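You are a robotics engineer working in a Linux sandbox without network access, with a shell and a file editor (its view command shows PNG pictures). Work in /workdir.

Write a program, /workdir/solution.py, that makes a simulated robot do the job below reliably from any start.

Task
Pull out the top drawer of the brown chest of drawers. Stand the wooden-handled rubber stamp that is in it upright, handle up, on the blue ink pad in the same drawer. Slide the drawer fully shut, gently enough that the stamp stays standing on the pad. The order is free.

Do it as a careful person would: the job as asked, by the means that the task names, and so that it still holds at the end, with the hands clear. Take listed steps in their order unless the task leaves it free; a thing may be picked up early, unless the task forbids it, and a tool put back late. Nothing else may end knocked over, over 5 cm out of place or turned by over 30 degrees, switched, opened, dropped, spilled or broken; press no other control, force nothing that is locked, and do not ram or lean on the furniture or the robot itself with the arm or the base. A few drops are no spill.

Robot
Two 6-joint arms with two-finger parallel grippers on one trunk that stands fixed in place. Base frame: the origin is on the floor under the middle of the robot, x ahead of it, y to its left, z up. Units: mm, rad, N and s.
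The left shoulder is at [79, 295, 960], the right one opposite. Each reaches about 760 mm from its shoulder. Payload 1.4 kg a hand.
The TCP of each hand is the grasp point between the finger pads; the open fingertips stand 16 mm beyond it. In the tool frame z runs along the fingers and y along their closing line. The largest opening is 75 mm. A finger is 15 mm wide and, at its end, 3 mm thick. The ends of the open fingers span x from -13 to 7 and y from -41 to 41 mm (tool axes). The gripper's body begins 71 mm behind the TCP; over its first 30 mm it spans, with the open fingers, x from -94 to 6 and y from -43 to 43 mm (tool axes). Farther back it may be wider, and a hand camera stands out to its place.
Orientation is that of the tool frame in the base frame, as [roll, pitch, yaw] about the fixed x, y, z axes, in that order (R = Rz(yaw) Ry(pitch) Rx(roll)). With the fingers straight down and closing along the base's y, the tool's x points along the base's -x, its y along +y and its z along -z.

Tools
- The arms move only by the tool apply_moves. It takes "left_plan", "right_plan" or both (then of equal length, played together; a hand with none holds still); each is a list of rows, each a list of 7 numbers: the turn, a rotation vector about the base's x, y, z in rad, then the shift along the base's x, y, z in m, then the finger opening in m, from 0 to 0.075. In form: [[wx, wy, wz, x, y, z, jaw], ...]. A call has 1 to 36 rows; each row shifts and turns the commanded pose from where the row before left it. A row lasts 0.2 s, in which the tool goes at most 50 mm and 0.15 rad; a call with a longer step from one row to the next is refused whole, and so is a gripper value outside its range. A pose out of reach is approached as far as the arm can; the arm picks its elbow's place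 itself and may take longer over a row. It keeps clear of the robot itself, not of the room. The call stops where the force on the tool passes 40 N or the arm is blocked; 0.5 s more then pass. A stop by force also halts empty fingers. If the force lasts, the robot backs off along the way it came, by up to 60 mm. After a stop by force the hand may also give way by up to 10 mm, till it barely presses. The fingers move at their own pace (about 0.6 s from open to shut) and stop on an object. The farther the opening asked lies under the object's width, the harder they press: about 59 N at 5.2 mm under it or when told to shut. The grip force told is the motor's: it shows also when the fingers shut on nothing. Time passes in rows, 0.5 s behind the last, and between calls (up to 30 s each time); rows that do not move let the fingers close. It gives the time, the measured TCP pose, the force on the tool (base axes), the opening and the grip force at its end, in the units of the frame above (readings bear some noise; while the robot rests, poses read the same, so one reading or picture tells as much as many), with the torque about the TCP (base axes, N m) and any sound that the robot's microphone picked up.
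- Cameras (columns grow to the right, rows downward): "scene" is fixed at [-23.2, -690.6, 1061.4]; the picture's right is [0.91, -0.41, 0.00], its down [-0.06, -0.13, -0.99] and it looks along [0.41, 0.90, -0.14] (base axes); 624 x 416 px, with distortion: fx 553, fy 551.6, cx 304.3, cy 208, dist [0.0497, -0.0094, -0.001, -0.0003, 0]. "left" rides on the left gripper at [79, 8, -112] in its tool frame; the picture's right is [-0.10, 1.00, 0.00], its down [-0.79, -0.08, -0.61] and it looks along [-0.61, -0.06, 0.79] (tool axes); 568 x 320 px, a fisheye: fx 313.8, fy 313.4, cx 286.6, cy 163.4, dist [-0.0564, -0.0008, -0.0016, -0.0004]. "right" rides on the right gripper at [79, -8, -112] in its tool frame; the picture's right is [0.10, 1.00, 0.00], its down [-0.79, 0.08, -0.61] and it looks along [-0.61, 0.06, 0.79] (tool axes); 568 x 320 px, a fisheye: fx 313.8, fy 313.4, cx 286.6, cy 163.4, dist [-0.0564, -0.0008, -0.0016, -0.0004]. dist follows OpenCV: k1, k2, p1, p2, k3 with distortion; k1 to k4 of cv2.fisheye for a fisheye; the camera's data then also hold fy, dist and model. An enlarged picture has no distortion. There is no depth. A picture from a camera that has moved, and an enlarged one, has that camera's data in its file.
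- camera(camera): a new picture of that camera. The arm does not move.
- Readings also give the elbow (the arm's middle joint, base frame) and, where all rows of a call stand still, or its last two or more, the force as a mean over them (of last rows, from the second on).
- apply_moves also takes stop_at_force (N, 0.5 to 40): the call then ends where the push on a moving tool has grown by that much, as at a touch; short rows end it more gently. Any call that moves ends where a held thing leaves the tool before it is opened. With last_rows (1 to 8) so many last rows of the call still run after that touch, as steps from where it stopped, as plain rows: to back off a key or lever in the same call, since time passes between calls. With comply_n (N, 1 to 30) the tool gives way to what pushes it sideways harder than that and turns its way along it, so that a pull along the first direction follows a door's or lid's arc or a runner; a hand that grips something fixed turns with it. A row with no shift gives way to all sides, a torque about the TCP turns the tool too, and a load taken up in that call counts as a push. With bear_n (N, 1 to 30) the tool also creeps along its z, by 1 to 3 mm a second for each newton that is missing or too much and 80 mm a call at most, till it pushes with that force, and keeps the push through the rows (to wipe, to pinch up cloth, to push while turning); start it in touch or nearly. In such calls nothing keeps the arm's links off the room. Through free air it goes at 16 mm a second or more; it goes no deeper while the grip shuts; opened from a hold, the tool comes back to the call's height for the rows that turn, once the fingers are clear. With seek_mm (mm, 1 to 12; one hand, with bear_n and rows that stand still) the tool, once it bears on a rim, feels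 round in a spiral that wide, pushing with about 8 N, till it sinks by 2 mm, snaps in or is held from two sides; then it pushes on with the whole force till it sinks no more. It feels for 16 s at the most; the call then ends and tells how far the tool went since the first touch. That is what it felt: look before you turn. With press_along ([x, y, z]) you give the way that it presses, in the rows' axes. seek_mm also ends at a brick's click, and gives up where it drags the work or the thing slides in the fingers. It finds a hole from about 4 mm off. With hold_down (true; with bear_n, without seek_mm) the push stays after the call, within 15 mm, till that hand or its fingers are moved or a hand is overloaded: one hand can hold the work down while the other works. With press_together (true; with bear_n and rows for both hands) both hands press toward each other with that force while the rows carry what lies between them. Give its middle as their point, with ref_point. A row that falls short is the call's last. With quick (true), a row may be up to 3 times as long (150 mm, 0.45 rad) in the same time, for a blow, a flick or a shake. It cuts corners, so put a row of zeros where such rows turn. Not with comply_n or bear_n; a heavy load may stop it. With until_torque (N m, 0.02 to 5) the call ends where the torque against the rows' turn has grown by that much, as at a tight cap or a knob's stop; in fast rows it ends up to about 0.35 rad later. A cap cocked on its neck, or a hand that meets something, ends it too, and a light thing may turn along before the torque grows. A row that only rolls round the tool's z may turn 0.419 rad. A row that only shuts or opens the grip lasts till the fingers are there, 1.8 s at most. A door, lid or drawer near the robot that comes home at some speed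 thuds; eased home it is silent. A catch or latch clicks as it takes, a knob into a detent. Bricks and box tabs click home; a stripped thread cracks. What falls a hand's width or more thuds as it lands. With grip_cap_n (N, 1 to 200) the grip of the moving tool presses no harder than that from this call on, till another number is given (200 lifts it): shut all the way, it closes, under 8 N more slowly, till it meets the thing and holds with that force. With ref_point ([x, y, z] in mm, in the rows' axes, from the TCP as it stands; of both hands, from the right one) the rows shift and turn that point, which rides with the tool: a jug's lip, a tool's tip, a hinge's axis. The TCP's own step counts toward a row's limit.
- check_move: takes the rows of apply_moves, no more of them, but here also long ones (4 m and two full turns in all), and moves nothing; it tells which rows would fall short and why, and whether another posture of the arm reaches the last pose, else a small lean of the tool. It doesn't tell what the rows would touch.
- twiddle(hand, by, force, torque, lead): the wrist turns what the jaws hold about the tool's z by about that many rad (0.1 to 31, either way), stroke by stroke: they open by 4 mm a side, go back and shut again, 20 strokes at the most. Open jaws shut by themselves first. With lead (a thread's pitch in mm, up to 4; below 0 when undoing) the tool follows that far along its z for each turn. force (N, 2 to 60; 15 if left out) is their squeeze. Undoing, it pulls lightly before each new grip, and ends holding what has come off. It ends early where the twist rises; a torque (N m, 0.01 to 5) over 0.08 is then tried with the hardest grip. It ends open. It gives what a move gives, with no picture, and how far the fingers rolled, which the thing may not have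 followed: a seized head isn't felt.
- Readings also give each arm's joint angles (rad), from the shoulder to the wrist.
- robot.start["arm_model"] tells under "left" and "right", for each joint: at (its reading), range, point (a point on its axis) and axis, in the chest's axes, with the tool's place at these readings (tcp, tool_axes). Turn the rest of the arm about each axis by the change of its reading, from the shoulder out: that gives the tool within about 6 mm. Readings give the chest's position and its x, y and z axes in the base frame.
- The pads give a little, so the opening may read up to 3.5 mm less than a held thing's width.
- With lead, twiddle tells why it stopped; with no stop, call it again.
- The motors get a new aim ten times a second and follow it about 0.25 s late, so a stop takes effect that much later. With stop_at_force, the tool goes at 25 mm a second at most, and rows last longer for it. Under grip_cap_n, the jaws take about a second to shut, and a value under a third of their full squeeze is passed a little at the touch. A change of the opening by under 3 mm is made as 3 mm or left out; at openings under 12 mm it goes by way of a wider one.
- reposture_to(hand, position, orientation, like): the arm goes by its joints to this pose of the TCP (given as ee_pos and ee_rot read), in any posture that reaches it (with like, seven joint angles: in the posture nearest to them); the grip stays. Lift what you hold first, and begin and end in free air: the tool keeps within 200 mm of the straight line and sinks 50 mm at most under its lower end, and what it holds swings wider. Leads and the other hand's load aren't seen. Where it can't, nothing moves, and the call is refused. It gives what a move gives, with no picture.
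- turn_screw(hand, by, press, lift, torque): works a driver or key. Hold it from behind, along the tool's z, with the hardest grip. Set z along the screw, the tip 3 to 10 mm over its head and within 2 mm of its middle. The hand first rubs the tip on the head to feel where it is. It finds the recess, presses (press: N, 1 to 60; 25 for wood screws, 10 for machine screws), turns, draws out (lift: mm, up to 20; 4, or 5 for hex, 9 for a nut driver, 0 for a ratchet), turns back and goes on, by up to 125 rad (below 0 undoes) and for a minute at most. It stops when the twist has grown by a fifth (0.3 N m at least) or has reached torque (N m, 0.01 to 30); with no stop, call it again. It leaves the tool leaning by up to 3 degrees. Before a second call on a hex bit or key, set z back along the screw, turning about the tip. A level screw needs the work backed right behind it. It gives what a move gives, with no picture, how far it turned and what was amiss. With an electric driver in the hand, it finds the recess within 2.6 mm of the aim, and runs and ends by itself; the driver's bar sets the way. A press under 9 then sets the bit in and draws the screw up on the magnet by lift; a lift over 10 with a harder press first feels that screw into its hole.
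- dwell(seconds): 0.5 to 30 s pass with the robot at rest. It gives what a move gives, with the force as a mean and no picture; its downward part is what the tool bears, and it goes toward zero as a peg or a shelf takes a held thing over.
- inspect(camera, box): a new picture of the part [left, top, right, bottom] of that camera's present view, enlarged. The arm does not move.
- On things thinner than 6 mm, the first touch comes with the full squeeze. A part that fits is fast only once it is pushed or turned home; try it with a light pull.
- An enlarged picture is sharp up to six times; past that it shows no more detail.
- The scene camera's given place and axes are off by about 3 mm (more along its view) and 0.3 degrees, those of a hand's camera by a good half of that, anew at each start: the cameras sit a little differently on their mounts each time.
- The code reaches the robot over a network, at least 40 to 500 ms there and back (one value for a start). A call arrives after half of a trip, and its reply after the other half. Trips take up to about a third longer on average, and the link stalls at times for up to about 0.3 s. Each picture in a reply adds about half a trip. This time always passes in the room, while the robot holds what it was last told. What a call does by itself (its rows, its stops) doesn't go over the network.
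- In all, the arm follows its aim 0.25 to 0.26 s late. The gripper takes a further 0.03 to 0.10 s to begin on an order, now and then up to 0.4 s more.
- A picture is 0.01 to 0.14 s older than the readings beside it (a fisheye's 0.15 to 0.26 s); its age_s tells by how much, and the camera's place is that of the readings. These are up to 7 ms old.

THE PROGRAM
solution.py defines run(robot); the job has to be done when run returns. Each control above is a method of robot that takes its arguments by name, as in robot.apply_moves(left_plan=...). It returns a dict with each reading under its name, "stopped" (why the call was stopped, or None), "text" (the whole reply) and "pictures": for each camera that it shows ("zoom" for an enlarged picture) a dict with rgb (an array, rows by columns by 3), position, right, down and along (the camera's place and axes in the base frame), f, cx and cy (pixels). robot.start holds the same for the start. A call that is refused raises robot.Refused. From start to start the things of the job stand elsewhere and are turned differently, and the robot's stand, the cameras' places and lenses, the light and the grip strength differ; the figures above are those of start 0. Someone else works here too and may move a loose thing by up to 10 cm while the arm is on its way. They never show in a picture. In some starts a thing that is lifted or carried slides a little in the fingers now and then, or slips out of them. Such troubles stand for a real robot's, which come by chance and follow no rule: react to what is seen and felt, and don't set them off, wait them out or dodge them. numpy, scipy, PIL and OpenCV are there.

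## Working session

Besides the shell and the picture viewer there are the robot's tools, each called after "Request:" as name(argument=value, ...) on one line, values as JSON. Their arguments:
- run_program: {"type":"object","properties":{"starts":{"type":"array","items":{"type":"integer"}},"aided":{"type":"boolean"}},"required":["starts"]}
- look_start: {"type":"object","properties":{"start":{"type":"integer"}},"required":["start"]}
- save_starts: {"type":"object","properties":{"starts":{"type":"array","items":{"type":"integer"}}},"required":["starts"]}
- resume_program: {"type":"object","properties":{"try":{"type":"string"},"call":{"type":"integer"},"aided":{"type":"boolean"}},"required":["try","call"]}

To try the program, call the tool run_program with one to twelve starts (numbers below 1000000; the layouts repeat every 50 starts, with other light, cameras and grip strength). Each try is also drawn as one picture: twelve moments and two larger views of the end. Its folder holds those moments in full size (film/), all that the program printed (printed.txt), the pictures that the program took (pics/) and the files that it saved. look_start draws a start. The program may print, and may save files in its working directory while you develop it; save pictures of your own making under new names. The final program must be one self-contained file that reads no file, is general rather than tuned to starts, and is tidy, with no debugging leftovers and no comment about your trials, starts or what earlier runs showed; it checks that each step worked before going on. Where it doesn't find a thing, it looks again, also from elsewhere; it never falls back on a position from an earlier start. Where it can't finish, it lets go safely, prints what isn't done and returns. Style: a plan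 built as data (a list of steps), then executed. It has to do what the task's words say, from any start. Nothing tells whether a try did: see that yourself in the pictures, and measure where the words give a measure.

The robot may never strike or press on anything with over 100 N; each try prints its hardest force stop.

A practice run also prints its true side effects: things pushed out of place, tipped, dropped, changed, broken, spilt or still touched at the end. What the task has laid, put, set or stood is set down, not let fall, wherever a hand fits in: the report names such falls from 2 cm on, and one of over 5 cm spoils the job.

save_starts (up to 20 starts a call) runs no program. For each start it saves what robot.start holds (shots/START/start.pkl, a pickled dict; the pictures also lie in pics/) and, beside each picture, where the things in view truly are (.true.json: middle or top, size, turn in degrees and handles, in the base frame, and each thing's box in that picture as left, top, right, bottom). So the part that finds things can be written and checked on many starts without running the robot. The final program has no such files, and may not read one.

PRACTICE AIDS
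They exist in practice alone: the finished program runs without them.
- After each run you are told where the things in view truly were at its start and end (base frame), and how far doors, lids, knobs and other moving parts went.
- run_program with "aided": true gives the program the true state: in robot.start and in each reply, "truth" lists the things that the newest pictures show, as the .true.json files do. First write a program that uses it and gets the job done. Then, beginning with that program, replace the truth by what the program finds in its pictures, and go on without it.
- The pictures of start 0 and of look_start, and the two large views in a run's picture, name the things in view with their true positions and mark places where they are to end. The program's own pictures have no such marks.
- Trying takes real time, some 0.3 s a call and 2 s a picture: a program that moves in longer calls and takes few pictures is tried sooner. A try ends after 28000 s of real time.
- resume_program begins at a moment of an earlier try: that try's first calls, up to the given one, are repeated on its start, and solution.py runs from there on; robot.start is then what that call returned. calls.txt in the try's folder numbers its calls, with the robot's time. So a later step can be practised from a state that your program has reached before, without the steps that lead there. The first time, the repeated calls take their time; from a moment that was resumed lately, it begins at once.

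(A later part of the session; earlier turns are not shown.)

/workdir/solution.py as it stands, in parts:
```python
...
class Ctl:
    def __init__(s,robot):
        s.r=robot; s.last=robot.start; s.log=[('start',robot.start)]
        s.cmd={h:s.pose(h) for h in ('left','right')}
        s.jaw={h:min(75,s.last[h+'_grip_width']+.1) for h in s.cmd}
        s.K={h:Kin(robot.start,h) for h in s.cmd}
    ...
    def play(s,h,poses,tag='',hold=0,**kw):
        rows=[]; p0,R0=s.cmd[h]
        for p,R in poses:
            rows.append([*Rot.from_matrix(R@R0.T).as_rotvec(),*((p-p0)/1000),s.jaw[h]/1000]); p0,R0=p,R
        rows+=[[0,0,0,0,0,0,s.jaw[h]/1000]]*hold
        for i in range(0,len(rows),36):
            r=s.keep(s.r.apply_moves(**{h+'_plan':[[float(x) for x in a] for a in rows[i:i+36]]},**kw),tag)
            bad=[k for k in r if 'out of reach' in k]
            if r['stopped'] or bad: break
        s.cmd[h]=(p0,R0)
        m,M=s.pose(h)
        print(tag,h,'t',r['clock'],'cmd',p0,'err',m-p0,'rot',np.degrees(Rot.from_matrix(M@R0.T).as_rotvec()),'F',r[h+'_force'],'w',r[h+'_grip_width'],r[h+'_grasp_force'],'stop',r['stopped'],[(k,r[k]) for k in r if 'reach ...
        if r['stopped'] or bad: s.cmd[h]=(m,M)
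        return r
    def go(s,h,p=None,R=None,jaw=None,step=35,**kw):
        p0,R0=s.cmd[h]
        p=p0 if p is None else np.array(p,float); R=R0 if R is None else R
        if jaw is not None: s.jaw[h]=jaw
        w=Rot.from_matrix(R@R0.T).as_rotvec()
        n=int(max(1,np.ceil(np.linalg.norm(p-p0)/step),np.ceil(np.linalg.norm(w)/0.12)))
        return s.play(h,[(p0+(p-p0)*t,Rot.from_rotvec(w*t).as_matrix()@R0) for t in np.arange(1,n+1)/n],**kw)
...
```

View /workdir/pics/m.png

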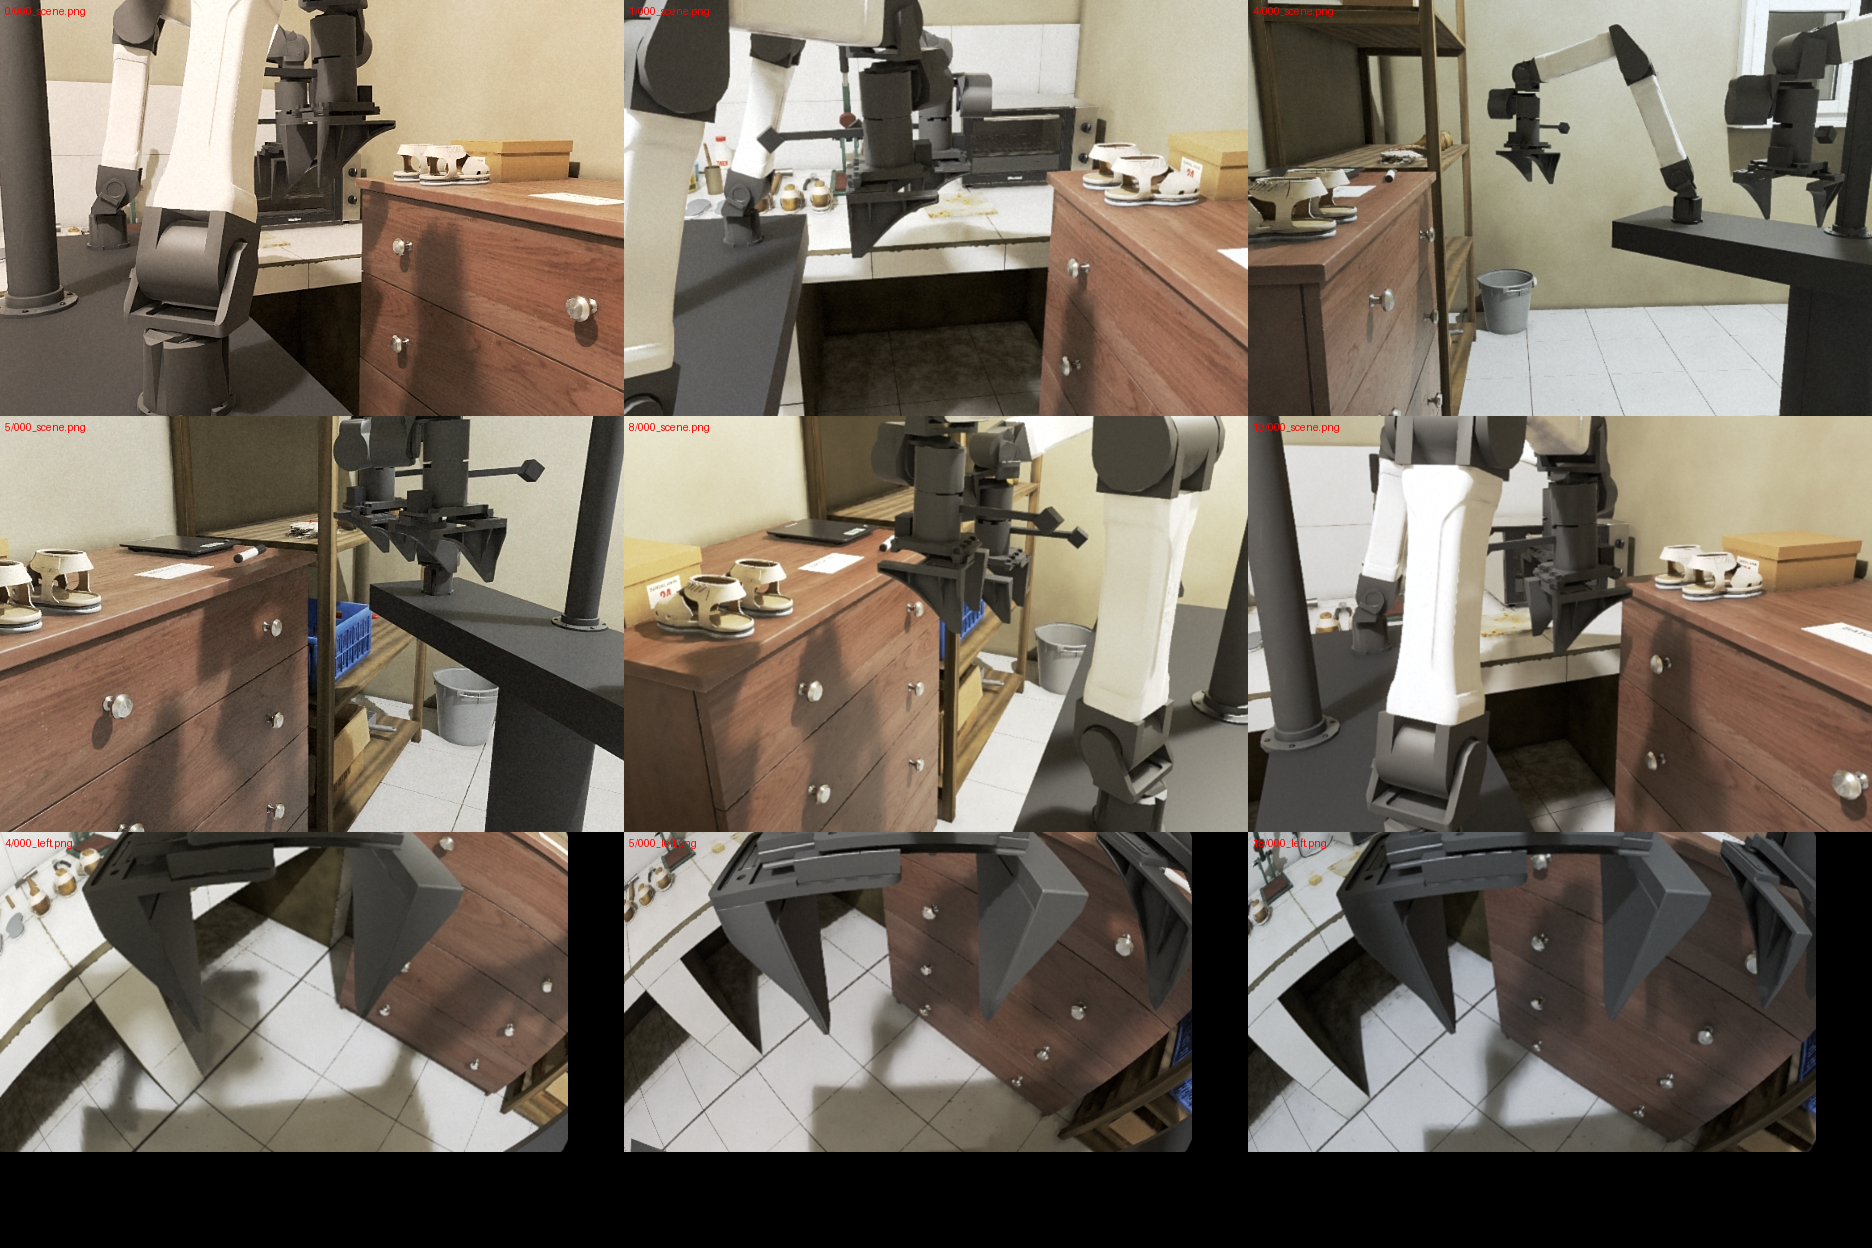

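```bash
cd /workdir/dev; cat > p1_core.py <<'E'
"""Open the top drawer, stand the rubber stamp on the ink pad in it and shut the drawer again.

Lengths are in mm and angles in rad. The chest's frame has its origin on the floor, midway under
the top knobs of the shut drawer, with u into the chest, v to the left and z up.
"""
from dataclasses import dataclass, replace
from itertools import combinations, product

import cv2
import numpy as np
from scipy.optimize import least_squares, minimize
from scipy.sparse.csgraph import shortest_path
from scipy.spatial.transform import Rotation


class Trouble(Exception):
    """A step did not do what it should."""


# ---------------------------------------------------------------- geometry

UP = np.array([0.0, 0.0, 1.0])


def turn(axis, angle):
    """Rotation matrices about axis 0, 1 or 2, for an angle or an array of them."""
    i, j = (axis + 1) % 3, (axis + 2) % 3
    rot = np.zeros(np.shape(angle) + (3, 3))
    rot[..., axis, axis] = 1
    rot[..., i, i] = rot[..., j, j] = np.cos(angle)
    rot[..., j, i], rot[..., i, j] = np.sin(angle), -np.sin(angle)
    return rot


def attitudes(yaws, tilts, leans=(0,)):
    """Tool orientations for all these degrees of yaw, forward tilt and sideways lean."""
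    yaw, tilt, lean = np.radians(list(product(yaws, tilts, leans))).T
    return turn(2, yaw) @ turn(1, np.pi - tilt) @ turn(0, lean)


def rotvec(rot):
    return Rotation.from_matrix(rot).as_rotvec()


def rotmat(vector):
    return Rotation.from_rotvec(vector).as_matrix()


def norm(vectors):
    return np.linalg.norm(vectors, axis=-1)


def unit(vectors):
    return vectors / norm(vectors)[..., None]


def half_turns(angle):
    """The angle, less whole half turns."""
    return (angle + np.pi / 2) % np.pi - np.pi / 2


def box_gaps(points, boxes):
    """Distance of each point to the nearest box (x0, x1, y0, y1, z0, z1); below zero inside."""
    gaps = np.full(points.shape[:-1], np.inf)
    for box in np.array(boxes, float):
        over = np.maximum(box[::2] - points, points - box[1::2])
        gaps = np.minimum(gaps, norm(np.maximum(over, 0)) + np.minimum(over.max(-1), 0))
    return gaps


# ---------------------------------------------------------------- the robot's build

SHOULDERS = {"left": np.array([60.0, 300, 960]), "right": np.array([60.0, -300, 960])}
OFFSET, UPPER_ARM, FOREARM, FOREARM_BEND, WRIST_LINK = 20.0, 264.0, 252.26, 1.3306, 74.0
TCP_TO_WRIST = np.array([-44.0, 0, -166.3])
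FLANGE = turn(1, np.pi / 2)
JOINT_LOW = np.array([-2.0, -1.53, 0.43, -1.53, -1.4, -2.05])
JOINT_HIGH = np.array([2.0, 2.05, 3.05, 1.53, 1.4, 2.05])
JOINT_STIFFNESS = np.array([80, 80, 80, 11, 10, 10]) * 1e3
PARKED = np.array([0, -0.6, 1.9, 1.35, 0, 0])
STAND = [(-200, 166, -433, 433, 795, 860), (-200, 60, -120, 120, 0, 795),
         (-110, 0, -80, 30, 860, 1800), (0, 125, 240, 360, 860, 1010),
         (0, 125, -360, -240, 860, 1010)]
OPEN = 75.0

# Balls (x, y, z, radius) that cover the tool. A finger's y counts from its inner face.
FINGER_BALLS = np.array([(4, 2, 13, 3), (-6, 2, 13, 3), (3, 3, 0, 4), (-19, 3, 0, 4),
                         (1, 6, -20, 7), (-18, 6, -20, 7), (-36, 6, -20, 7),
                         (-2, 10, -42, 11), (-32, 10, -42, 11), (-64, 10, -42, 11),
                         (-4, 12, -60, 14), (-32, 12, -60, 14), (-60, 12, -60, 14),
                         (-88, 12, -60, 14)], float)
HAND_BALLS = np.array([(x, y, -83, 24) for x in (-80, -45, -10) for y in (-25, 25)]
                      + [(-44, 0, z, 35) for z in (-115, -150, -180)]
                      + [(10, 0, -120, 15), (35, 0, -120, 15), (58, 0, -120, 15),
                         (85, 0, -120, 29)], float)
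ARM_RADIUS = 42.0


def linkage(hand, q):
    """TCP, tool orientation and points along the links for joint angles q."""
    swing, lift, elbow, pitch, side, roll = np.moveaxis(q, -1, 0)
    plane = turn(2, swing)
    fore = lift + elbow - np.pi / 2
    wrist_frame = plane @ turn(1, fore + pitch)
    shoulder = SHOULDERS[hand] + OFFSET * plane[..., 0]
    middle = shoulder + UPPER_ARM * (plane @ turn(1, lift))[..., 2]
    end = middle + FOREARM * (plane @ turn(1, fore + FOREARM_BEND))[..., 2]
    wrist = end + WRIST_LINK * wrist_frame[..., 0]
    rot = wrist_frame @ turn(2, side) @ turn(0, roll) @ FLANGE
    links = [shoulder + (middle - shoulder) * t for t in (0.7, 1)]
    links += [middle + (end - middle) * t for t in (0.25, 0.5, 0.75, 1)]
    links += [end + 40 * wrist_frame[..., 2], wrist + 62 * wrist_frame[..., 2]]
    return wrist - rot @ TCP_TO_WRIST, rot, np.stack(links, -2)


def joints_for(hand, tcp, rot):
    """Joint angles for tool poses; NaN where the arm is too short."""
    x, y, z = np.moveaxis(tcp + rot @ TCP_TO_WRIST - SHOULDERS[hand], -1, 0)
    swing = np.arctan2(y, x)
    local = turn(2, -swing) @ rot @ FLANGE.T
    pitch = (np.arctan2(-local[..., 2, 0], local[..., 0, 0]) + np.pi / 2) % (2 * np.pi) - np.pi / 2
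    out, up = np.hypot(x, y) - OFFSET - WRIST_LINK * np.cos(pitch), z + WRIST_LINK * np.sin(pitch)
    cosine = (out ** 2 + up ** 2 - UPPER_ARM ** 2 - FOREARM ** 2) / (2 * UPPER_ARM * FOREARM)
    bend = np.arccos(np.where(abs(cosine) <= 1, cosine, np.nan))
    lift = np.arctan2(out, up) - np.arctan2(FOREARM * np.sin(bend), UPPER_ARM + FOREARM * cosine)
    elbow = bend + np.pi / 2 - FOREARM_BEND
    return np.stack([swing, lift, elbow, pitch - lift - elbow + np.pi / 2,
                     np.arcsin(np.clip(local[..., 1, 0], -1, 1)),
                     np.arctan2(-local[..., 1, 2], local[..., 1, 1])], -1)


def joint_room(q):
    """How far the nearest joint is from its limit."""
    return np.nan_to_num(np.minimum(q - JOINT_LOW, JOINT_HIGH - q).min(-1), nan=-1)


def arm_balls(hand, q, jaw):
    """Centres and radii of balls that cover the arm and its tool."""
    tcp, rot, links = linkage(hand, q)
    finger = FINGER_BALLS + [0, jaw / 2, 0, 0]
    tool = np.vstack([finger, finger * [1, -1, 1, 1], HAND_BALLS])
    centres = tcp[..., None, :] + tool[:, :3] @ np.swapaxes(rot, -1, -2)
    return (np.concatenate([centres, links], -2),
            np.r_[tool[:, 3], [ARM_RADIUS] * links.shape[-2]])


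def springiness(hand, q, direction):
    """How far the joints (rad) and the TCP (mm) yield per newton along a direction."""
    nudged = linkage(hand, q[..., None, :] + 1e-4 * np.eye(6))[0]
    levers = (nudged - linkage(hand, q)[0][..., None, :]) @ direction / 1e-4
    return levers / JOINT_STIFFNESS, (levers ** 2 / JOINT_STIFFNESS).sum(-1)


# ---------------------------------------------------------------- the chest's build

KNOB_V, KNOB_ROWS, KNOB_SIZE = 201.0, (831.0, 632.0, 419.0, 191.0), 34.0
FACE_U, INNER_U, INNER_V, FLOOR_Z, TRAVEL = 25.0, 58.0, 335.0, 769.0, 343.0
CARCASS = [(12, 560, -405, 405, 926, 950), (25, 560, -400, 400, 0, 740),
           (25, 560, 350, 400, 0, 930), (25, 560, -400, -350, 0, 930)]
SURROUNDINGS = [(35, 560, -405, 405, 950, 1040), (10, 560, -900, -465, 0, 1800)]
DRAWER = [(25, 43, -378, 378, 740, 925), (43, 58, -350, 350, 740, 895),
          (43, 500, 335, 350, 740, 895), (43, 500, -350, -335, 740, 895),
          (43, 500, -350, 350, 740, FLOOR_Z)]
KNOBS = [(-8, 25, v - 17, v + 17, KNOB_ROWS[0] - 17, KNOB_ROWS[0] + 17) for v in (KNOB_V, -KNOB_V)]


@dataclass(frozen=True)
class Chest:
    """Where the chest stands and how far its top drawer is out."""
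    x: float
    y: float
    yaw: float
    out: float = 0.0

    @property
    def axes(self):
        return turn(2, self.yaw)

    @property
    def inward(self):
        return self.axes[:, 0]

    def to_base(self, points):
        return np.asarray(points, float) @ self.axes.T + [self.x, self.y, 0]

    def from_base(self, points):
        return (points - np.array([self.x, self.y, 0])) @ self.axes

    def drawn_out(self, boxes):
        return [(u0 - self.out, u1 - self.out, *rest) for u0, u1, *rest in boxes]

    def obstacles(self):
        return CARCASS + SURROUNDINGS + self.drawn_out(DRAWER + KNOBS)

    def free_travel(self):
        """How far the drawer can come out and still keep off the robot's stand."""
        front = [(FACE_U, v, 830) for v in np.linspace(-378, 378, 64)]
        front += [(-8, v + side, 830) for v in (KNOB_V, -KNOB_V) for side in (-17, 17)]
        outs = np.arange(0, TRAVEL - 8, 2.0)
        points = self.to_base(front) - outs[:, None, None] * self.inward
        return outs[np.minimum.accumulate(box_gaps(points, STAND).min(1)) > 14].max()


# ---------------------------------------------------------------- moving an arm

class Arm:
    """One arm. `goal` is where its tool should be, `aim` what its soft joints were told."""

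    def __init__(self, job, hand):
        self.job, self.hand, self.jaw = job, hand, OPEN
        self.goal = self.aim = self.pose

    def read(self, name):
        return np.array(self.job.readings[f"{self.hand}_{name}"], float)

    @property
    def pose(self):
        return self.read("ee_pos"), Rotation.from_euler("xyz", self.read("ee_rot")).as_matrix()

    @property
    def joints(self):
        return joints_for(self.hand, *self.pose)

    @property
    def other(self):
        return next(arm for arm in self.job.arms if arm is not self)

    def clearance(self, q, boxes=None, jaw=None):
        """The least gap to the stand, the parked other arm and boxes in the chest's frame."""
        centres, radii = arm_balls(self.hand, q, self.jaw if jaw is None else jaw)
        gaps = box_gaps(centres, STAND)
        if self.job.chest:
            boxes = self.job.obstacles() if boxes is None else boxes
            gaps = np.minimum(gaps, box_gaps(self.job.chest.from_base(centres), boxes))
        return (gaps - radii).min(-1)

    def gap_to(self, q, other_q):
        """The least gap to the other arm."""
        centres, radii = arm_balls(self.hand, q, OPEN)
        gaps = np.full(centres.shape[:-1], np.inf)
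        for centre, radius in zip(*arm_balls(self.other.hand, other_q, OPEN)):
            if radius > 20 or radius < 4:
                gaps = np.minimum(gaps, norm(centres - centre) - radius)
        return (gaps - radii).min(-1)

    def ease(self, tcp, rot, boxes=None, jaw=OPEN):
        """Spare room at tool poses, in mm; joints near their limits count as little room."""
        q = joints_for(self.hand, tcp, rot)
        room = np.array(200 * (joint_room(q) - 0.03))
        ok = room > 0
        room[ok] = np.minimum(room[ok], np.minimum(self.clearance(q[ok], boxes, jaw),
                                                   self.gap_to(q[ok], PARKED) - 15))
        return room

    def send(self, tcps, rots, pause=0):
        """Command these poses, a row each. Raises Trouble if the arm is stopped."""
        tcps, rots = np.vstack([self.aim[0], tcps]), np.concatenate([[self.aim[1]], rots])
        steps = np.c_[rotvec(rots[1:] @ np.swapaxes(rots[:-1], 1, 2)), np.diff(tcps, axis=0) / 1e3]
        rows = [step + [self.jaw / 1e3] for step in steps.tolist() + [[0.0] * 6] * pause]
        self.aim = tcps[-1], rots[-1]
        for first in range(0, len(rows), 36):
            reply = self.job.call("apply_moves", **{f"{self.hand}_plan": rows[first:first + 36]})
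            stop = reply["stopped"] or next((key for key in reply if "out of reach" in key), None)
            if stop:
                self.goal = self.aim = self.pose
                raise Trouble(f"the {self.hand} arm was stopped ({stop})")

    def follow(self, waypoints, step):
        """Command straight lines in joint space, in rows of `step` mm at most."""
        path, here = [], joints_for(self.hand, *self.aim)
        for there in waypoints:
            tcps, rots, _ = linkage(self.hand, np.linspace(here, there, 21))
            pace = max(norm(np.diff(tcps, axis=0)).max() / step,
                       norm(rotvec(rots[1:] @ np.swapaxes(rots[:-1], 1, 2))).max() / 0.12)
            path += list(np.linspace(here, there, int(20 * pace) + 2)[1:])
            here = there
        self.send(*linkage(self.hand, np.array(path))[:2])

    def route(self, target):
        """Joint waypoints around the obstacles, from a lazily checked random roadmap."""
        other_q = self.other.joints

        def room(q):
            return np.minimum(self.clearance(q), self.gap_to(q, other_q) - 15)

        start = self.joints
        need = min(18, room(start) - 2, room(target) - 2)
        rng = self.job.rng
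        nodes = (start + (target - start) * rng.integers(0, 3, (600, 1)) / 2
                 + rng.normal(size=(600, 6)) * rng.uniform(0.05, 0.5, (600, 1)))
        nodes = nodes[joint_room(nodes) > 0.05]
        nodes = np.vstack([start, target, PARKED, nodes[room(nodes) > max(need, 0) + 8][:120]])
        cost = norm((nodes[:, None] - nodes) * [2, 2, 2, 1, 1, 0.7]) + 0.2
        checked = set()
        for _ in range(1500):
            before = shortest_path(cost, indices=1, return_predecessors=True)[1]
            if before[0] < 0:
                break
            way = [0]
            while way[-1] != 1:
                way.append(before[way[-1]])
            for a, b in zip(way, way[1:]):
                if (a, b) not in checked:
                    if room(np.linspace(nodes[a], nodes[b], int(cost[a, b] * 25))).min() < need:
                        cost[a, b] = cost[b, a] = 0
                        break
                    checked.add((a, b))
            else:
                return [nodes[i] for i in way[1:] for _ in range(1 if i == 1 else 2)]
        raise Trouble(f"the {self.hand} arm has no clear way")

    def park(self):
        if abs(self.joints - PARKED).max() > 0.15:
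            self.follow(self.route(PARKED), 35)
            self.goal = self.aim

    def travel(self, tcp, rot):
        """Go to a pose by any clear way, with the other arm parked."""
        self.other.park()
        self.follow(self.route(joints_for(self.hand, tcp, rot)), 35)
        self.goal = self.aim

    def glide(self, tcps, rot=None, step=12):
        """Go straight through one or more points, keeping the aim's lead over the goal."""
        tcps = np.vstack([self.goal[0], tcps])
        spin = np.zeros(3) if rot is None else rotvec(rot @ self.goal[1].T)
        along = np.r_[0, np.cumsum(norm(np.diff(tcps, axis=0)) + 1e-6)]
        share = np.linspace(0, 1, int(max(along[-1] / step, norm(spin) / 0.08)) + 2)[1:]
        path = np.transpose([np.interp(share * along[-1], along, column) for column in tcps.T])
        lead, self.goal = self.aim[0] - self.goal[0], (tcps[-1], rotmat(spin) @ self.goal[1])
        self.send(path + lead, rotmat(share[:, None] * spin) @ self.aim[1])

    def settle(self, tolerance=2.0):
        """Lead the aim on until the tool rests at its goal."""
        for _ in range(4):
            tcp, rot = self.pose
            shift, spin = self.goal[0] - tcp, rotvec(self.goal[1] @ rot.T)
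            if norm(shift) < tolerance and norm(spin) < tolerance / 80:
                return
            if norm(shift) > 30 or norm(spin) > 0.14:
                raise Trouble(f"something holds the {self.hand} hand back")
            aim = self.aim[0] + 0.8 * shift, rotmat(0.8 * spin) @ self.aim[1]
            if joint_room(joints_for(self.hand, *aim)) < 0:
                return
            self.send([aim[0]], [aim[1]], pause=1)

    def relax(self):
        """Take the strain out of the joints, so that the tool stays put when it lets go."""
        self.goal = self.pose
        self.follow([self.joints], 12)

    def grip(self, jaw):
        """Move the fingers; gives the opening that they end at."""
        self.jaw = jaw
        self.send([self.aim[0]], [self.aim[1]], pause=1)
        return float(self.read("grip_width"))
E
cat > p3_job.py <<'E'
# ---------------------------------------------------------------- the job

@dataclass(frozen=True)
class Hold:
    """A way to take the drawer: the tool's pose with the drawer shut, and how it gets there."""
    arm: Arm
    tcp: np.ndarray
    rot: np.ndarray
    approach: np.ndarray
    width: float


class Job:
    def __init__(self, robot):
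        self.robot, self.readings = robot, robot.start
        self.rng = np.random.default_rng(0)
        self.chest = self.stamp = self.pad = None
        self.clutter = []
        self.arms = [Arm(self, hand) for hand in SHOULDERS]

    def call(self, name, **arguments):
        try:
            reply = getattr(self.robot, name)(**arguments)
        except self.robot.Refused as refusal:
            raise Trouble(f"the robot refused a call ({refusal})") from refusal
        if "left_ee_pos" in reply:
            self.readings = reply
        return reply

    def obstacles(self):
        return self.chest.obstacles() + self.clutter

    # ------------------------------------------------------------ the drawer

    def holds(self):
        """The drawer can be taken by a knob, or from above by the rim of its front."""
        chest = self.chest
        for arm in self.arms:
            for v, rot in product((KNOB_V, -KNOB_V), chest.axes @ attitudes([0], [64, 74])):
                yield Hold(arm, chest.to_base([2, v, KNOB_ROWS[0] - 2]), rot,
                           -55 * chest.inward, KNOB_SIZE)
            for v, rot in product(range(-280, 281, 40),
                                  chest.axes @ attitudes([-90, 90], [-20, 0, 20])):
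                yield Hold(arm, chest.to_base([(FACE_U + INNER_U) / 2, v, 892]), rot,
                           70 * UP, INNER_U - FACE_U)

    def best_hold(self, target):
        """The hold that takes the drawer farthest toward `target`, and how far that is."""
        chest = self.chest
        outs = np.linspace(chest.out, target, 25)
        push = np.sign(chest.out - target) * chest.inward
        options = []
        for hold in self.holds():
            arm, tcps = hold.arm, hold.tcp - outs[:, None] * chest.inward
            room = arm.ease(tcps, hold.rot, CARCASS + SURROUNDINGS, hold.width)
            count = int(np.cumprod(room > 5).sum())
            if count < 2:
                continue
            q = joints_for(arm.hand, tcps[:count], hold.rot)
            q += 22 * springiness(arm.hand, q, push)[0]
            count = int(np.cumprod((joint_room(q) > 0) & (arm.clearance(q, [], hold.width) > -8)).sum())
            entry = arm.ease(tcps[0] + np.outer([0, 0.5, 1], hold.approach), hold.rot).min()
            if count < 2:
                continue
            exit_ = arm.ease(tcps[count - 1] + np.outer([0, 0.5, 1], hold.approach), hold.rot,
                             replace(chest, out=outs[count - 1]).obstacles()).min()
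            if min(entry, exit_) > 2:
                upright = hold.rot[2, 2] if hold.approach[2] else -1
                merit = (abs(outs[count - 1] - chest.out) + min(room[:count].min(), 25)
                         - 60 * upright - 2 * abs(q[0] - arm.joints).max())
                options.append((merit, hold, outs[count - 1]))
        if not options:
            return None, chest.out
        return max(options, key=lambda option: option[0])[1:]

    def take_drawer(self, hold):
        arm = hold.arm
        tcp = hold.tcp - self.chest.out * self.chest.inward
        arm.jaw = OPEN
        arm.travel(tcp + hold.approach, hold.rot)
        arm.settle(3)
        self.look(arm)
        arm.glide(tcp)
        arm.settle(4)
        self.look(arm)
        width = arm.grip(0)
        if abs(width - hold.width) > 6:
            raise Trouble("the fingers missed the drawer")

    def slide(self, hold, target, press=0):
        """Slide the held drawer, leading the soft joints by the force that it takes."""
        arm, inward = hold.arm, self.chest.inward
        origin = arm.pose[0] + self.chest.out * inward
        sign = np.sign(target - self.chest.out)
        force = 6.0
        while sign * (target - self.chest.out) > 3 and force < 34:
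            out = self.chest.out
            give = springiness(arm.hand, joints_for(arm.hand, origin - out * inward, hold.rot), -sign * inward)[1]
            stop = out + sign * min(abs(target - out), 60, (38 - force) * give)
            q = joints_for(arm.hand, origin - np.linspace(out, stop, 4)[1:, None] * inward, hold.rot)
            lead, give = springiness(arm.hand, q, -sign * inward)
            try:
                arm.follow(q + force * lead, 9)
            finally:
                self.chest = replace(self.chest, out=(origin - arm.pose[0]) @ inward)
            force += sign * (stop - self.chest.out) / give[-1]
            print('slide', round(stop), round(self.chest.out), 'force', round(force, 1), 'give', give[-1].round(2), arm.read('force'), np.degrees(rotvec(arm.pose[1] @ hold.rot.T)), arm.pose[0] - (origin - self.chest.out * inward))
        return force

    def leave_drawer(self, hold):
        arm = hold.arm
        arm.relax()
        arm.grip(OPEN)
        arm.glide(arm.goal[0] + hold.approach, hold.rot, step=20)

    def move_drawer(self, target):
        for _ in range(4):
            hold, reach = self.best_hold(target)
            if hold is None or abs(reach - self.chest.out) < 12:
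                return
            print('hold', hold.arm.hand, self.chest.from_base(hold.tcp), hold.rot[:, 2], reach)
            self.take_drawer(hold)
            self.slide(hold, reach)
            self.leave_drawer(hold)
            self.look(hold.arm)

    def look(self, arm):
        return self.call("camera", camera=arm.hand)
E
cat > dbg0.py <<'E'


import builtins, pickle, time, traceback
np.set_printoptions(precision=1, suppress=True, linewidth=170)
_out = open('out.txt', 'w')
def print(*a, **k):
    builtins.print(*a, file=_out, flush=True)
LOG = []
_call = Job.call
def call(self, name, **kw):
    r = _call(self, name, **kw)
    import inspect
    tag = '/'.join(f.function for f in inspect.stack()[1:5])
    LOG.append((tag, r, dict(chest=self.chest and (self.chest.x, self.chest.y, self.chest.yaw, self.chest.out))))
    if name == 'apply_moves':
        a = [a for a in self.arms if a.hand + '_plan' in kw][0]
        print(f"  {len(LOG)} t={r['clock']:.0f} {a.hand[0]} {tag} n={len(kw[a.hand + '_plan'])} at", a.pose[0], 'off', a.pose[0] - a.goal[0], np.degrees(rotvec(a.pose[1] @ a.goal[1].T)), 'F', a.read('force'), 'w', a.read('grip_width'), r['stopped'] or '', [(k, r[k]) for k in r if 'reach' in k or 'sound' in k or 'hear' in k] or '')
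    else:
        print(f"  {len(LOG)} {name} {tag}", [(t['name'][:8], t.get('now', t['centre'])) for t in r.get('truth', []) if t['name'] in ('top chest drawer', 'size stamp', 'ink pad')])
    return r
Job.call = call
def true_chest(truth):
    H = np.array([t for t in truth if t['name'] == 'top chest drawer'][0]['handles']); v = H[0] - H[1]
    return Chest(*H.mean(0)[:2], np.arctan2(-v[0], v[1]))
E
cat > x1.py <<'E'
def run(robot):
    job = Job(robot)
    try:
        job.chest = true_chest(robot.start['truth'])
        print(job.chest, job.chest.free_travel())
        t = time.process_time()
        job.move_drawer(job.chest.free_travel())
        job.move_drawer(0)
        for a in job.arms: a.park()
        print('cpu', time.process_time() - t)
    except Exception:
        print(traceback.format_exc())
    finally:
        pickle.dump(LOG, open('log.pkl', 'wb'))
E
cat p1_core.py p3_job.py dbg0.py x1.py > ../solution.py
cat > t10.py <<'E'
import pickle,time,sys
exec(open('/workdir/solution.py').read().replace("open('out.txt', 'w')","sys.stdout"))
class R: pass
for i in (0,4,5,8,10,12,13):
    r=R(); r.start=pickle.load(open(f'/workdir/shots/{i}/start.pkl','rb'))
    job=Job(r)
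    import json
    tr=sum([json.load(open(f'/workdir/shots/{i}/pics/000_{c}.true.json'))['things'] for c in('scene','left','right')],[])
    job.chest=true_chest(tr); T=job.chest.free_travel(); print(i,job.chest,T)
    for a in job.arms:
        assert abs(linkage(a.hand,a.joints)[0]-a.pose[0]).max()<.01
    for target in (T,0):
        for k in range(4):
            t=time.time(); hold,reach=job.best_hold(target)
            if hold is None or abs(reach-job.chest.out)<12: break
            print('  ',hold.arm.hand,job.chest.from_base(hold.tcp),hold.rot[:,2],round(reach),round(time.time()-t,2))
            job.chest=replace(job.chest,out=reach)
E
python3 t10.py
```

```text
0 Chest(x=np.float64(585.0), y=np.float64(0.0), yaw=np.float64(-0.0), out=0.0) 334.0
   left [  2. 201. 829.] [ 0.9  0.  -0.4] 167 0.23
   left [ 41.5  40.  892. ] [ 0.  -0.3 -0.9] 334 0.44
4 Chest(x=np.float64(590.5), y=np.float64(-590.5), yaw=np.float64(-0.7853981633974483), out=0.0) 334.0
   right [  2. 201. 829.] [ 0.7 -0.7 -0.3] 334 0.19
   right [  2. 201. 829.] [ 0.7 -0.7 -0.3] 0 0.34
5 Chest(x=np.float64(590.5), y=np.float64(-95.5), yaw=np.float64(-0.7853981633974483), out=0.0) 226.0
   left [  2. 201. 829.] [ 0.7 -0.7 -0.3] 226 0.19
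   left [  2. 201. 829.] [ 0.7 -0.7 -0.3] 0 0.3
8 Chest(x=np.float64(535.0), y=np.float64(-50.0), yaw=np.float64(-0.0), out=0.0) 334.0
   left [  2. 201. 829.] [ 0.9  0.  -0.4] 125 0.25
   left [ 41.5  80.  892. ] [ 0.  -0.3 -0.9] 334 0.42
   left [ 41.5 120.  892. ] [ 0.  -0.3 -0.9] 97 0.46
   right [  2. 201. 829.] [ 1.   0.  -0.3] 0 0.23
10 Chest(x=np.float64(585.0), y=np.float64(-100.0), yaw=np.float64(-0.0), out=0.0) 334.0
   left [  2. 201. 829.] [ 0.9  0.  -0.4] 181 0.25
   right [  41.5 -280.   892. ] [ 0.  -0.3 -0.9] 334 0.45
12 Chest(x=np.float64(635.0), y=np.float64(0.0), yaw=np.float64(-0.0), out=0.0) 334.0
   left [  2. 201. 829.] [ 0.9  0.  -0.4] 209 0.19
   left [ 41.5  80.  892. ] [ 0.  -0.3 -0.9] 334 0.38
13 Chest(x=np.float64(535.0), y=np.float64(-100.0), yaw=np.float64(-0.0), out=0.0) 334.0
   right [  2. 201. 829.] [ 0.9  0.  -0.4] 125 0.24
   left [ 41.5 120.  892. ] [ 0.  -0.3 -0.9] 334 0.4
   left [ 41.5 160.  892. ] [ 0.  -0.3 -0.9] 97 0.42
   right [  2. 201. 829.] [ 1.   0.  -0.3] 0 0.21
```

```bash
cd /workdir/dev; python3 - <<'E'
s=open('p3_job.py').read()
a=s.index("        options = []\n        for hold in self.holds():"); b=s.index("        if not options:")
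s=s[:a]+'''        options = []
        for hold in self.holds():
            arm, tcps = hold.arm, hold.tcp - outs[:, None] * chest.inward
            ways_in = tcps + np.outer([0, 0.5, 1], hold.approach)[:, None]
            if arm.ease(ways_in[:, 0], hold.rot).min() < 2:
                continue
            room = arm.ease(ways_in, hold.rot, CARCASS + SURROUNDINGS).min(0)
            q = joints_for(arm.hand, tcps, hold.rot)
            strained = q + 22 * springiness(arm.hand, q, push)[0]
            count = np.cumprod((room > 5) & (joint_room(strained) > 0)
                               & (arm.clearance(strained, [], hold.width) > -8)).sum()
            if count > 1:
                upright = hold.rot[2, 2] if hold.approach[2] else -1
                merit = (abs(outs[count - 1] - chest.out) + min(room[:count].min(), 25)
                         - 200 * upright - 2 * abs(q[0] - arm.joints).max())
                options.append((merit, hold, outs[count - 1]))
'''+s[b:]
open('p3_job.py','w').write(s)
s=open('p1_core.py').read()
s=s.replace("for box in np.array(boxes, float):","for box in np.array(boxes, float).reshape(-1, 6):")
open('p1_core.py','w').write(s)
E
cat p1_core.py p3_job.py dbg0.py x1.py > ../solution.py; python3 t10.py
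```

```text
0 Chest(x=np.float64(585.0), y=np.float64(0.0), yaw=np.float64(-0.0), out=0.0) 334.0
   left [  2. 201. 829.] [ 0.9  0.  -0.4] 167 0.15
   left [ 41.5  80.  892. ] [ 0.  -0.3 -0.9] 334 0.41
   right [  41.5 -240.   892. ] [ 0. -0. -1.] 139 0.41
   left [  2. 201. 829.] [ 0.9  0.  -0.4] 0 0.25
4 Chest(x=np.float64(590.5), y=np.float64(-590.5), yaw=np.float64(-0.7853981633974483), out=0.0) 334.0
   right [  2. 201. 829.] [ 0.7 -0.7 -0.3] 334 0.16
   right [  2. 201. 829.] [ 0.7 -0.7 -0.3] 0 0.35
5 Chest(x=np.float64(590.5), y=np.float64(-95.5), yaw=np.float64(-0.7853981633974483), out=0.0) 226.0
   left [  2. 201. 829.] [ 0.7 -0.7 -0.3] 226 0.17
   left [  2. 201. 829.] [ 0.7 -0.7 -0.3] 0 0.24
8 Chest(x=np.float64(535.0), y=np.float64(-50.0), yaw=np.float64(-0.0), out=0.0) 334.0
   right [  2. 201. 829.] [ 1.   0.  -0.3] 139 0.16
   left [ 41.5  80.  892. ] [ 0.  -0.3 -0.9] 334 0.46
   left [ 41.5 120.  892. ] [ 0.  -0.3 -0.9] 111 0.43
   right [  2. 201. 829.] [ 1.   0.  -0.3] 0 0.34
10 Chest(x=np.float64(585.0), y=np.float64(-100.0), yaw=np.float64(-0.0), out=0.0) 334.0
   right [  2. 201. 829.] [ 1.   0.  -0.3] 195 0.17
   right [  41.5 -280.   892. ] [ 0.  -0.3 -0.9] 334 0.45
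   right [  41.5 -160.   892. ] [ 0. -0. -1.] 139 0.44
   right [  2. 201. 829.] [ 1.   0.  -0.3] 0 0.29
12 Chest(x=np.float64(635.0), y=np.float64(0.0), yaw=np.float64(-0.0), out=0.0) 334.0
   left [  2. 201. 829.] [ 0.9  0.  -0.4] 209 0.16
   left [ 41.5  80.  892. ] [ 0.  -0.3 -0.9] 334 0.44
   right [  41.5 -240.   892. ] [ 0. -0. -1.] 195 0.39
   left [  2. 201. 829.] [ 0.9  0.  -0.4] 0 0.29
13 Chest(x=np.float64(535.0), y=np.float64(-100.0), yaw=np.float64(-0.0), out=0.0) 334.0
   right [  2. 201. 829.] [ 1.   0.  -0.3] 139 0.18
   left [ 41.5 120.  892. ] [ 0.  -0.3 -0.9] 334 0.49
   left [ 41.5 160.  892. ] [ 0.  -0.3 -0.9] 111 0.46
   right [  2. 201. 829.] [ 1.   0.  -0.3] 0 0.35
```

Request:
run_program(starts=[0,4,13], aided=true)

```text
start 0: the program ran to its end; ended at 123 s after 67 calls; force stops 0; side effects: none; picture: runs/012_start0/film.png
truly, at the start (base frame, mm): top chest drawer middle [755.0, 0.0, 810.0], slid to 0.0 (shut 0.0, open 343.0); heel strap middle [650.0, 190.0, 1015.0], turned to 0.0 degrees (shut 0.0, open 150.0); heel strap middle [650.0, 280.0, 1015.0], turned to 0.0 degrees (shut 0.0, open 150.0); left finished sandal middle [701.0, 191.0, 991.0], turned 0.0 degrees; right finished sandal middle [701.0, 279.0, 991.0], turned 0.0 degrees
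truly, at the end (base frame, mm): top chest drawer middle [753.0, 0.0, 810.0], slid to 1.4 (shut 0.0, open 343.0); heel strap middle [650.0, 280.0, 1015.0], turned to 0.0 degrees (shut 0.0, open 150.0); heel strap middle [650.0, 190.0, 1015.0], turned to 0.0 degrees (shut 0.0, open 150.0)
truly, parts that move: top chest drawer slides from 0 (shut) to 343 (open) mm: 0 at the start, 0 to 320.6 on the way, 1.4 at the end; heel strap turns from 0 (shut) to 150 (open) degrees: 0 at the start, 0 to 0 on the way, 0 at the end; heel strap turns from 0 (shut) to 150 (open) degrees: 0 at the start, 0 to 0 on the way, 0 at the end; second chest drawer slides from 0 (shut) to 343 (open) mm: 0 at the start, 0 to 0 on the way, 0 at the end; kitchen scale tare button slides from 0 (shut) to 2 (open) mm: -0 at the start, -0 to -0 on the way, -0 at the end

start 4: the program ran to its end; ended at 81 s after 43 calls; force stops 0; side effects: none; picture: runs/012_start4/film.png
truly, at the start (base frame, mm): top chest drawer middle [710.0, -710.0, 810.0], slid to 0.0 (shut 0.0, open 343.0); marker pen middle [467.0, -849.0, 959.0], turned -125.0 degrees
truly, at the end (base frame, mm): top chest drawer middle [710.0, -710.0, 810.0], slid to -0.0 (shut 0.0, open 343.0)
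truly, parts that move: top chest drawer slides from 0 (shut) to 343 (open) mm: 0 at the start, 0 to 326.1 on the way, -0 at the end; heel strap turns from 0 (shut) to 150 (open) degrees: 0 at the start, 0 to 0 on the way, 0 at the end; heel strap turns from 0 (shut) to 150 (open) degrees: 0 at the start, 0 to 0 on the way, 0 at the end; second chest drawer slides from 0 (shut) to 343 (open) mm: 0 at the start, 0 to 0 on the way, 0 at the end

start 13: the program ran to its end; ended at 121 s after 69 calls; force stops 0; side effects: none; picture: runs/012_start13/film.png
truly, at the start (base frame, mm): top chest drawer middle [705.0, -100.0, 810.0], slid to 0.0 (shut 0.0, open 343.0); heel strap middle [600.0, 180.0, 1015.0], turned to 0.0 degrees (shut 0.0, open 150.0); heel strap middle [600.0, 90.0, 1015.0], turned to 0.0 degrees (shut 0.0, open 150.0); right finished sandal middle [651.0, 179.0, 991.0], turned 0.0 degrees; left finished sandal middle [651.0, 91.0, 991.0], turned 0.0 degrees; index card middle [670.0, -180.0, 951.0], turned -90.0 degrees
truly, at the end (base frame, mm): top chest drawer middle [703.0, -100.0, 810.0], slid to 1.2 (shut 0.0, open 343.0); size stamp middle [740.0, -139.0, 808.0], turned 158.0 degrees; ink pad middle [786.0, 90.0, 777.0], turned 75.0 degrees; heel strap middle [600.0, 180.0, 1015.0], turned to 0.0 degrees (shut 0.0, open 150.0); marker pen middle [630.0, -370.0, 959.0], turned -80.0 degrees; heel strap middle [600.0, 90.0, 1015.0], turned to 0.0 degrees (shut 0.0, open 150.0)
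truly, parts that move: top chest drawer slides from 0 (shut) to 343 (open) mm: 0 at the start, 0 to 320.8 on the way, 1.2 at the end; heel strap turns from 0 (shut) to 150 (open) degrees: 0 at the start, 0 to 0 on the way, 0 at the end; heel strap turns from 0 (shut) to 150 (open) degrees: 0 at the start, 0 to 0 on the way, 0 at the end; second chest drawer slides from 0 (shut) to 343 (open) mm: 0 at the start, 0 to 0 on the way, 0 at the end
```

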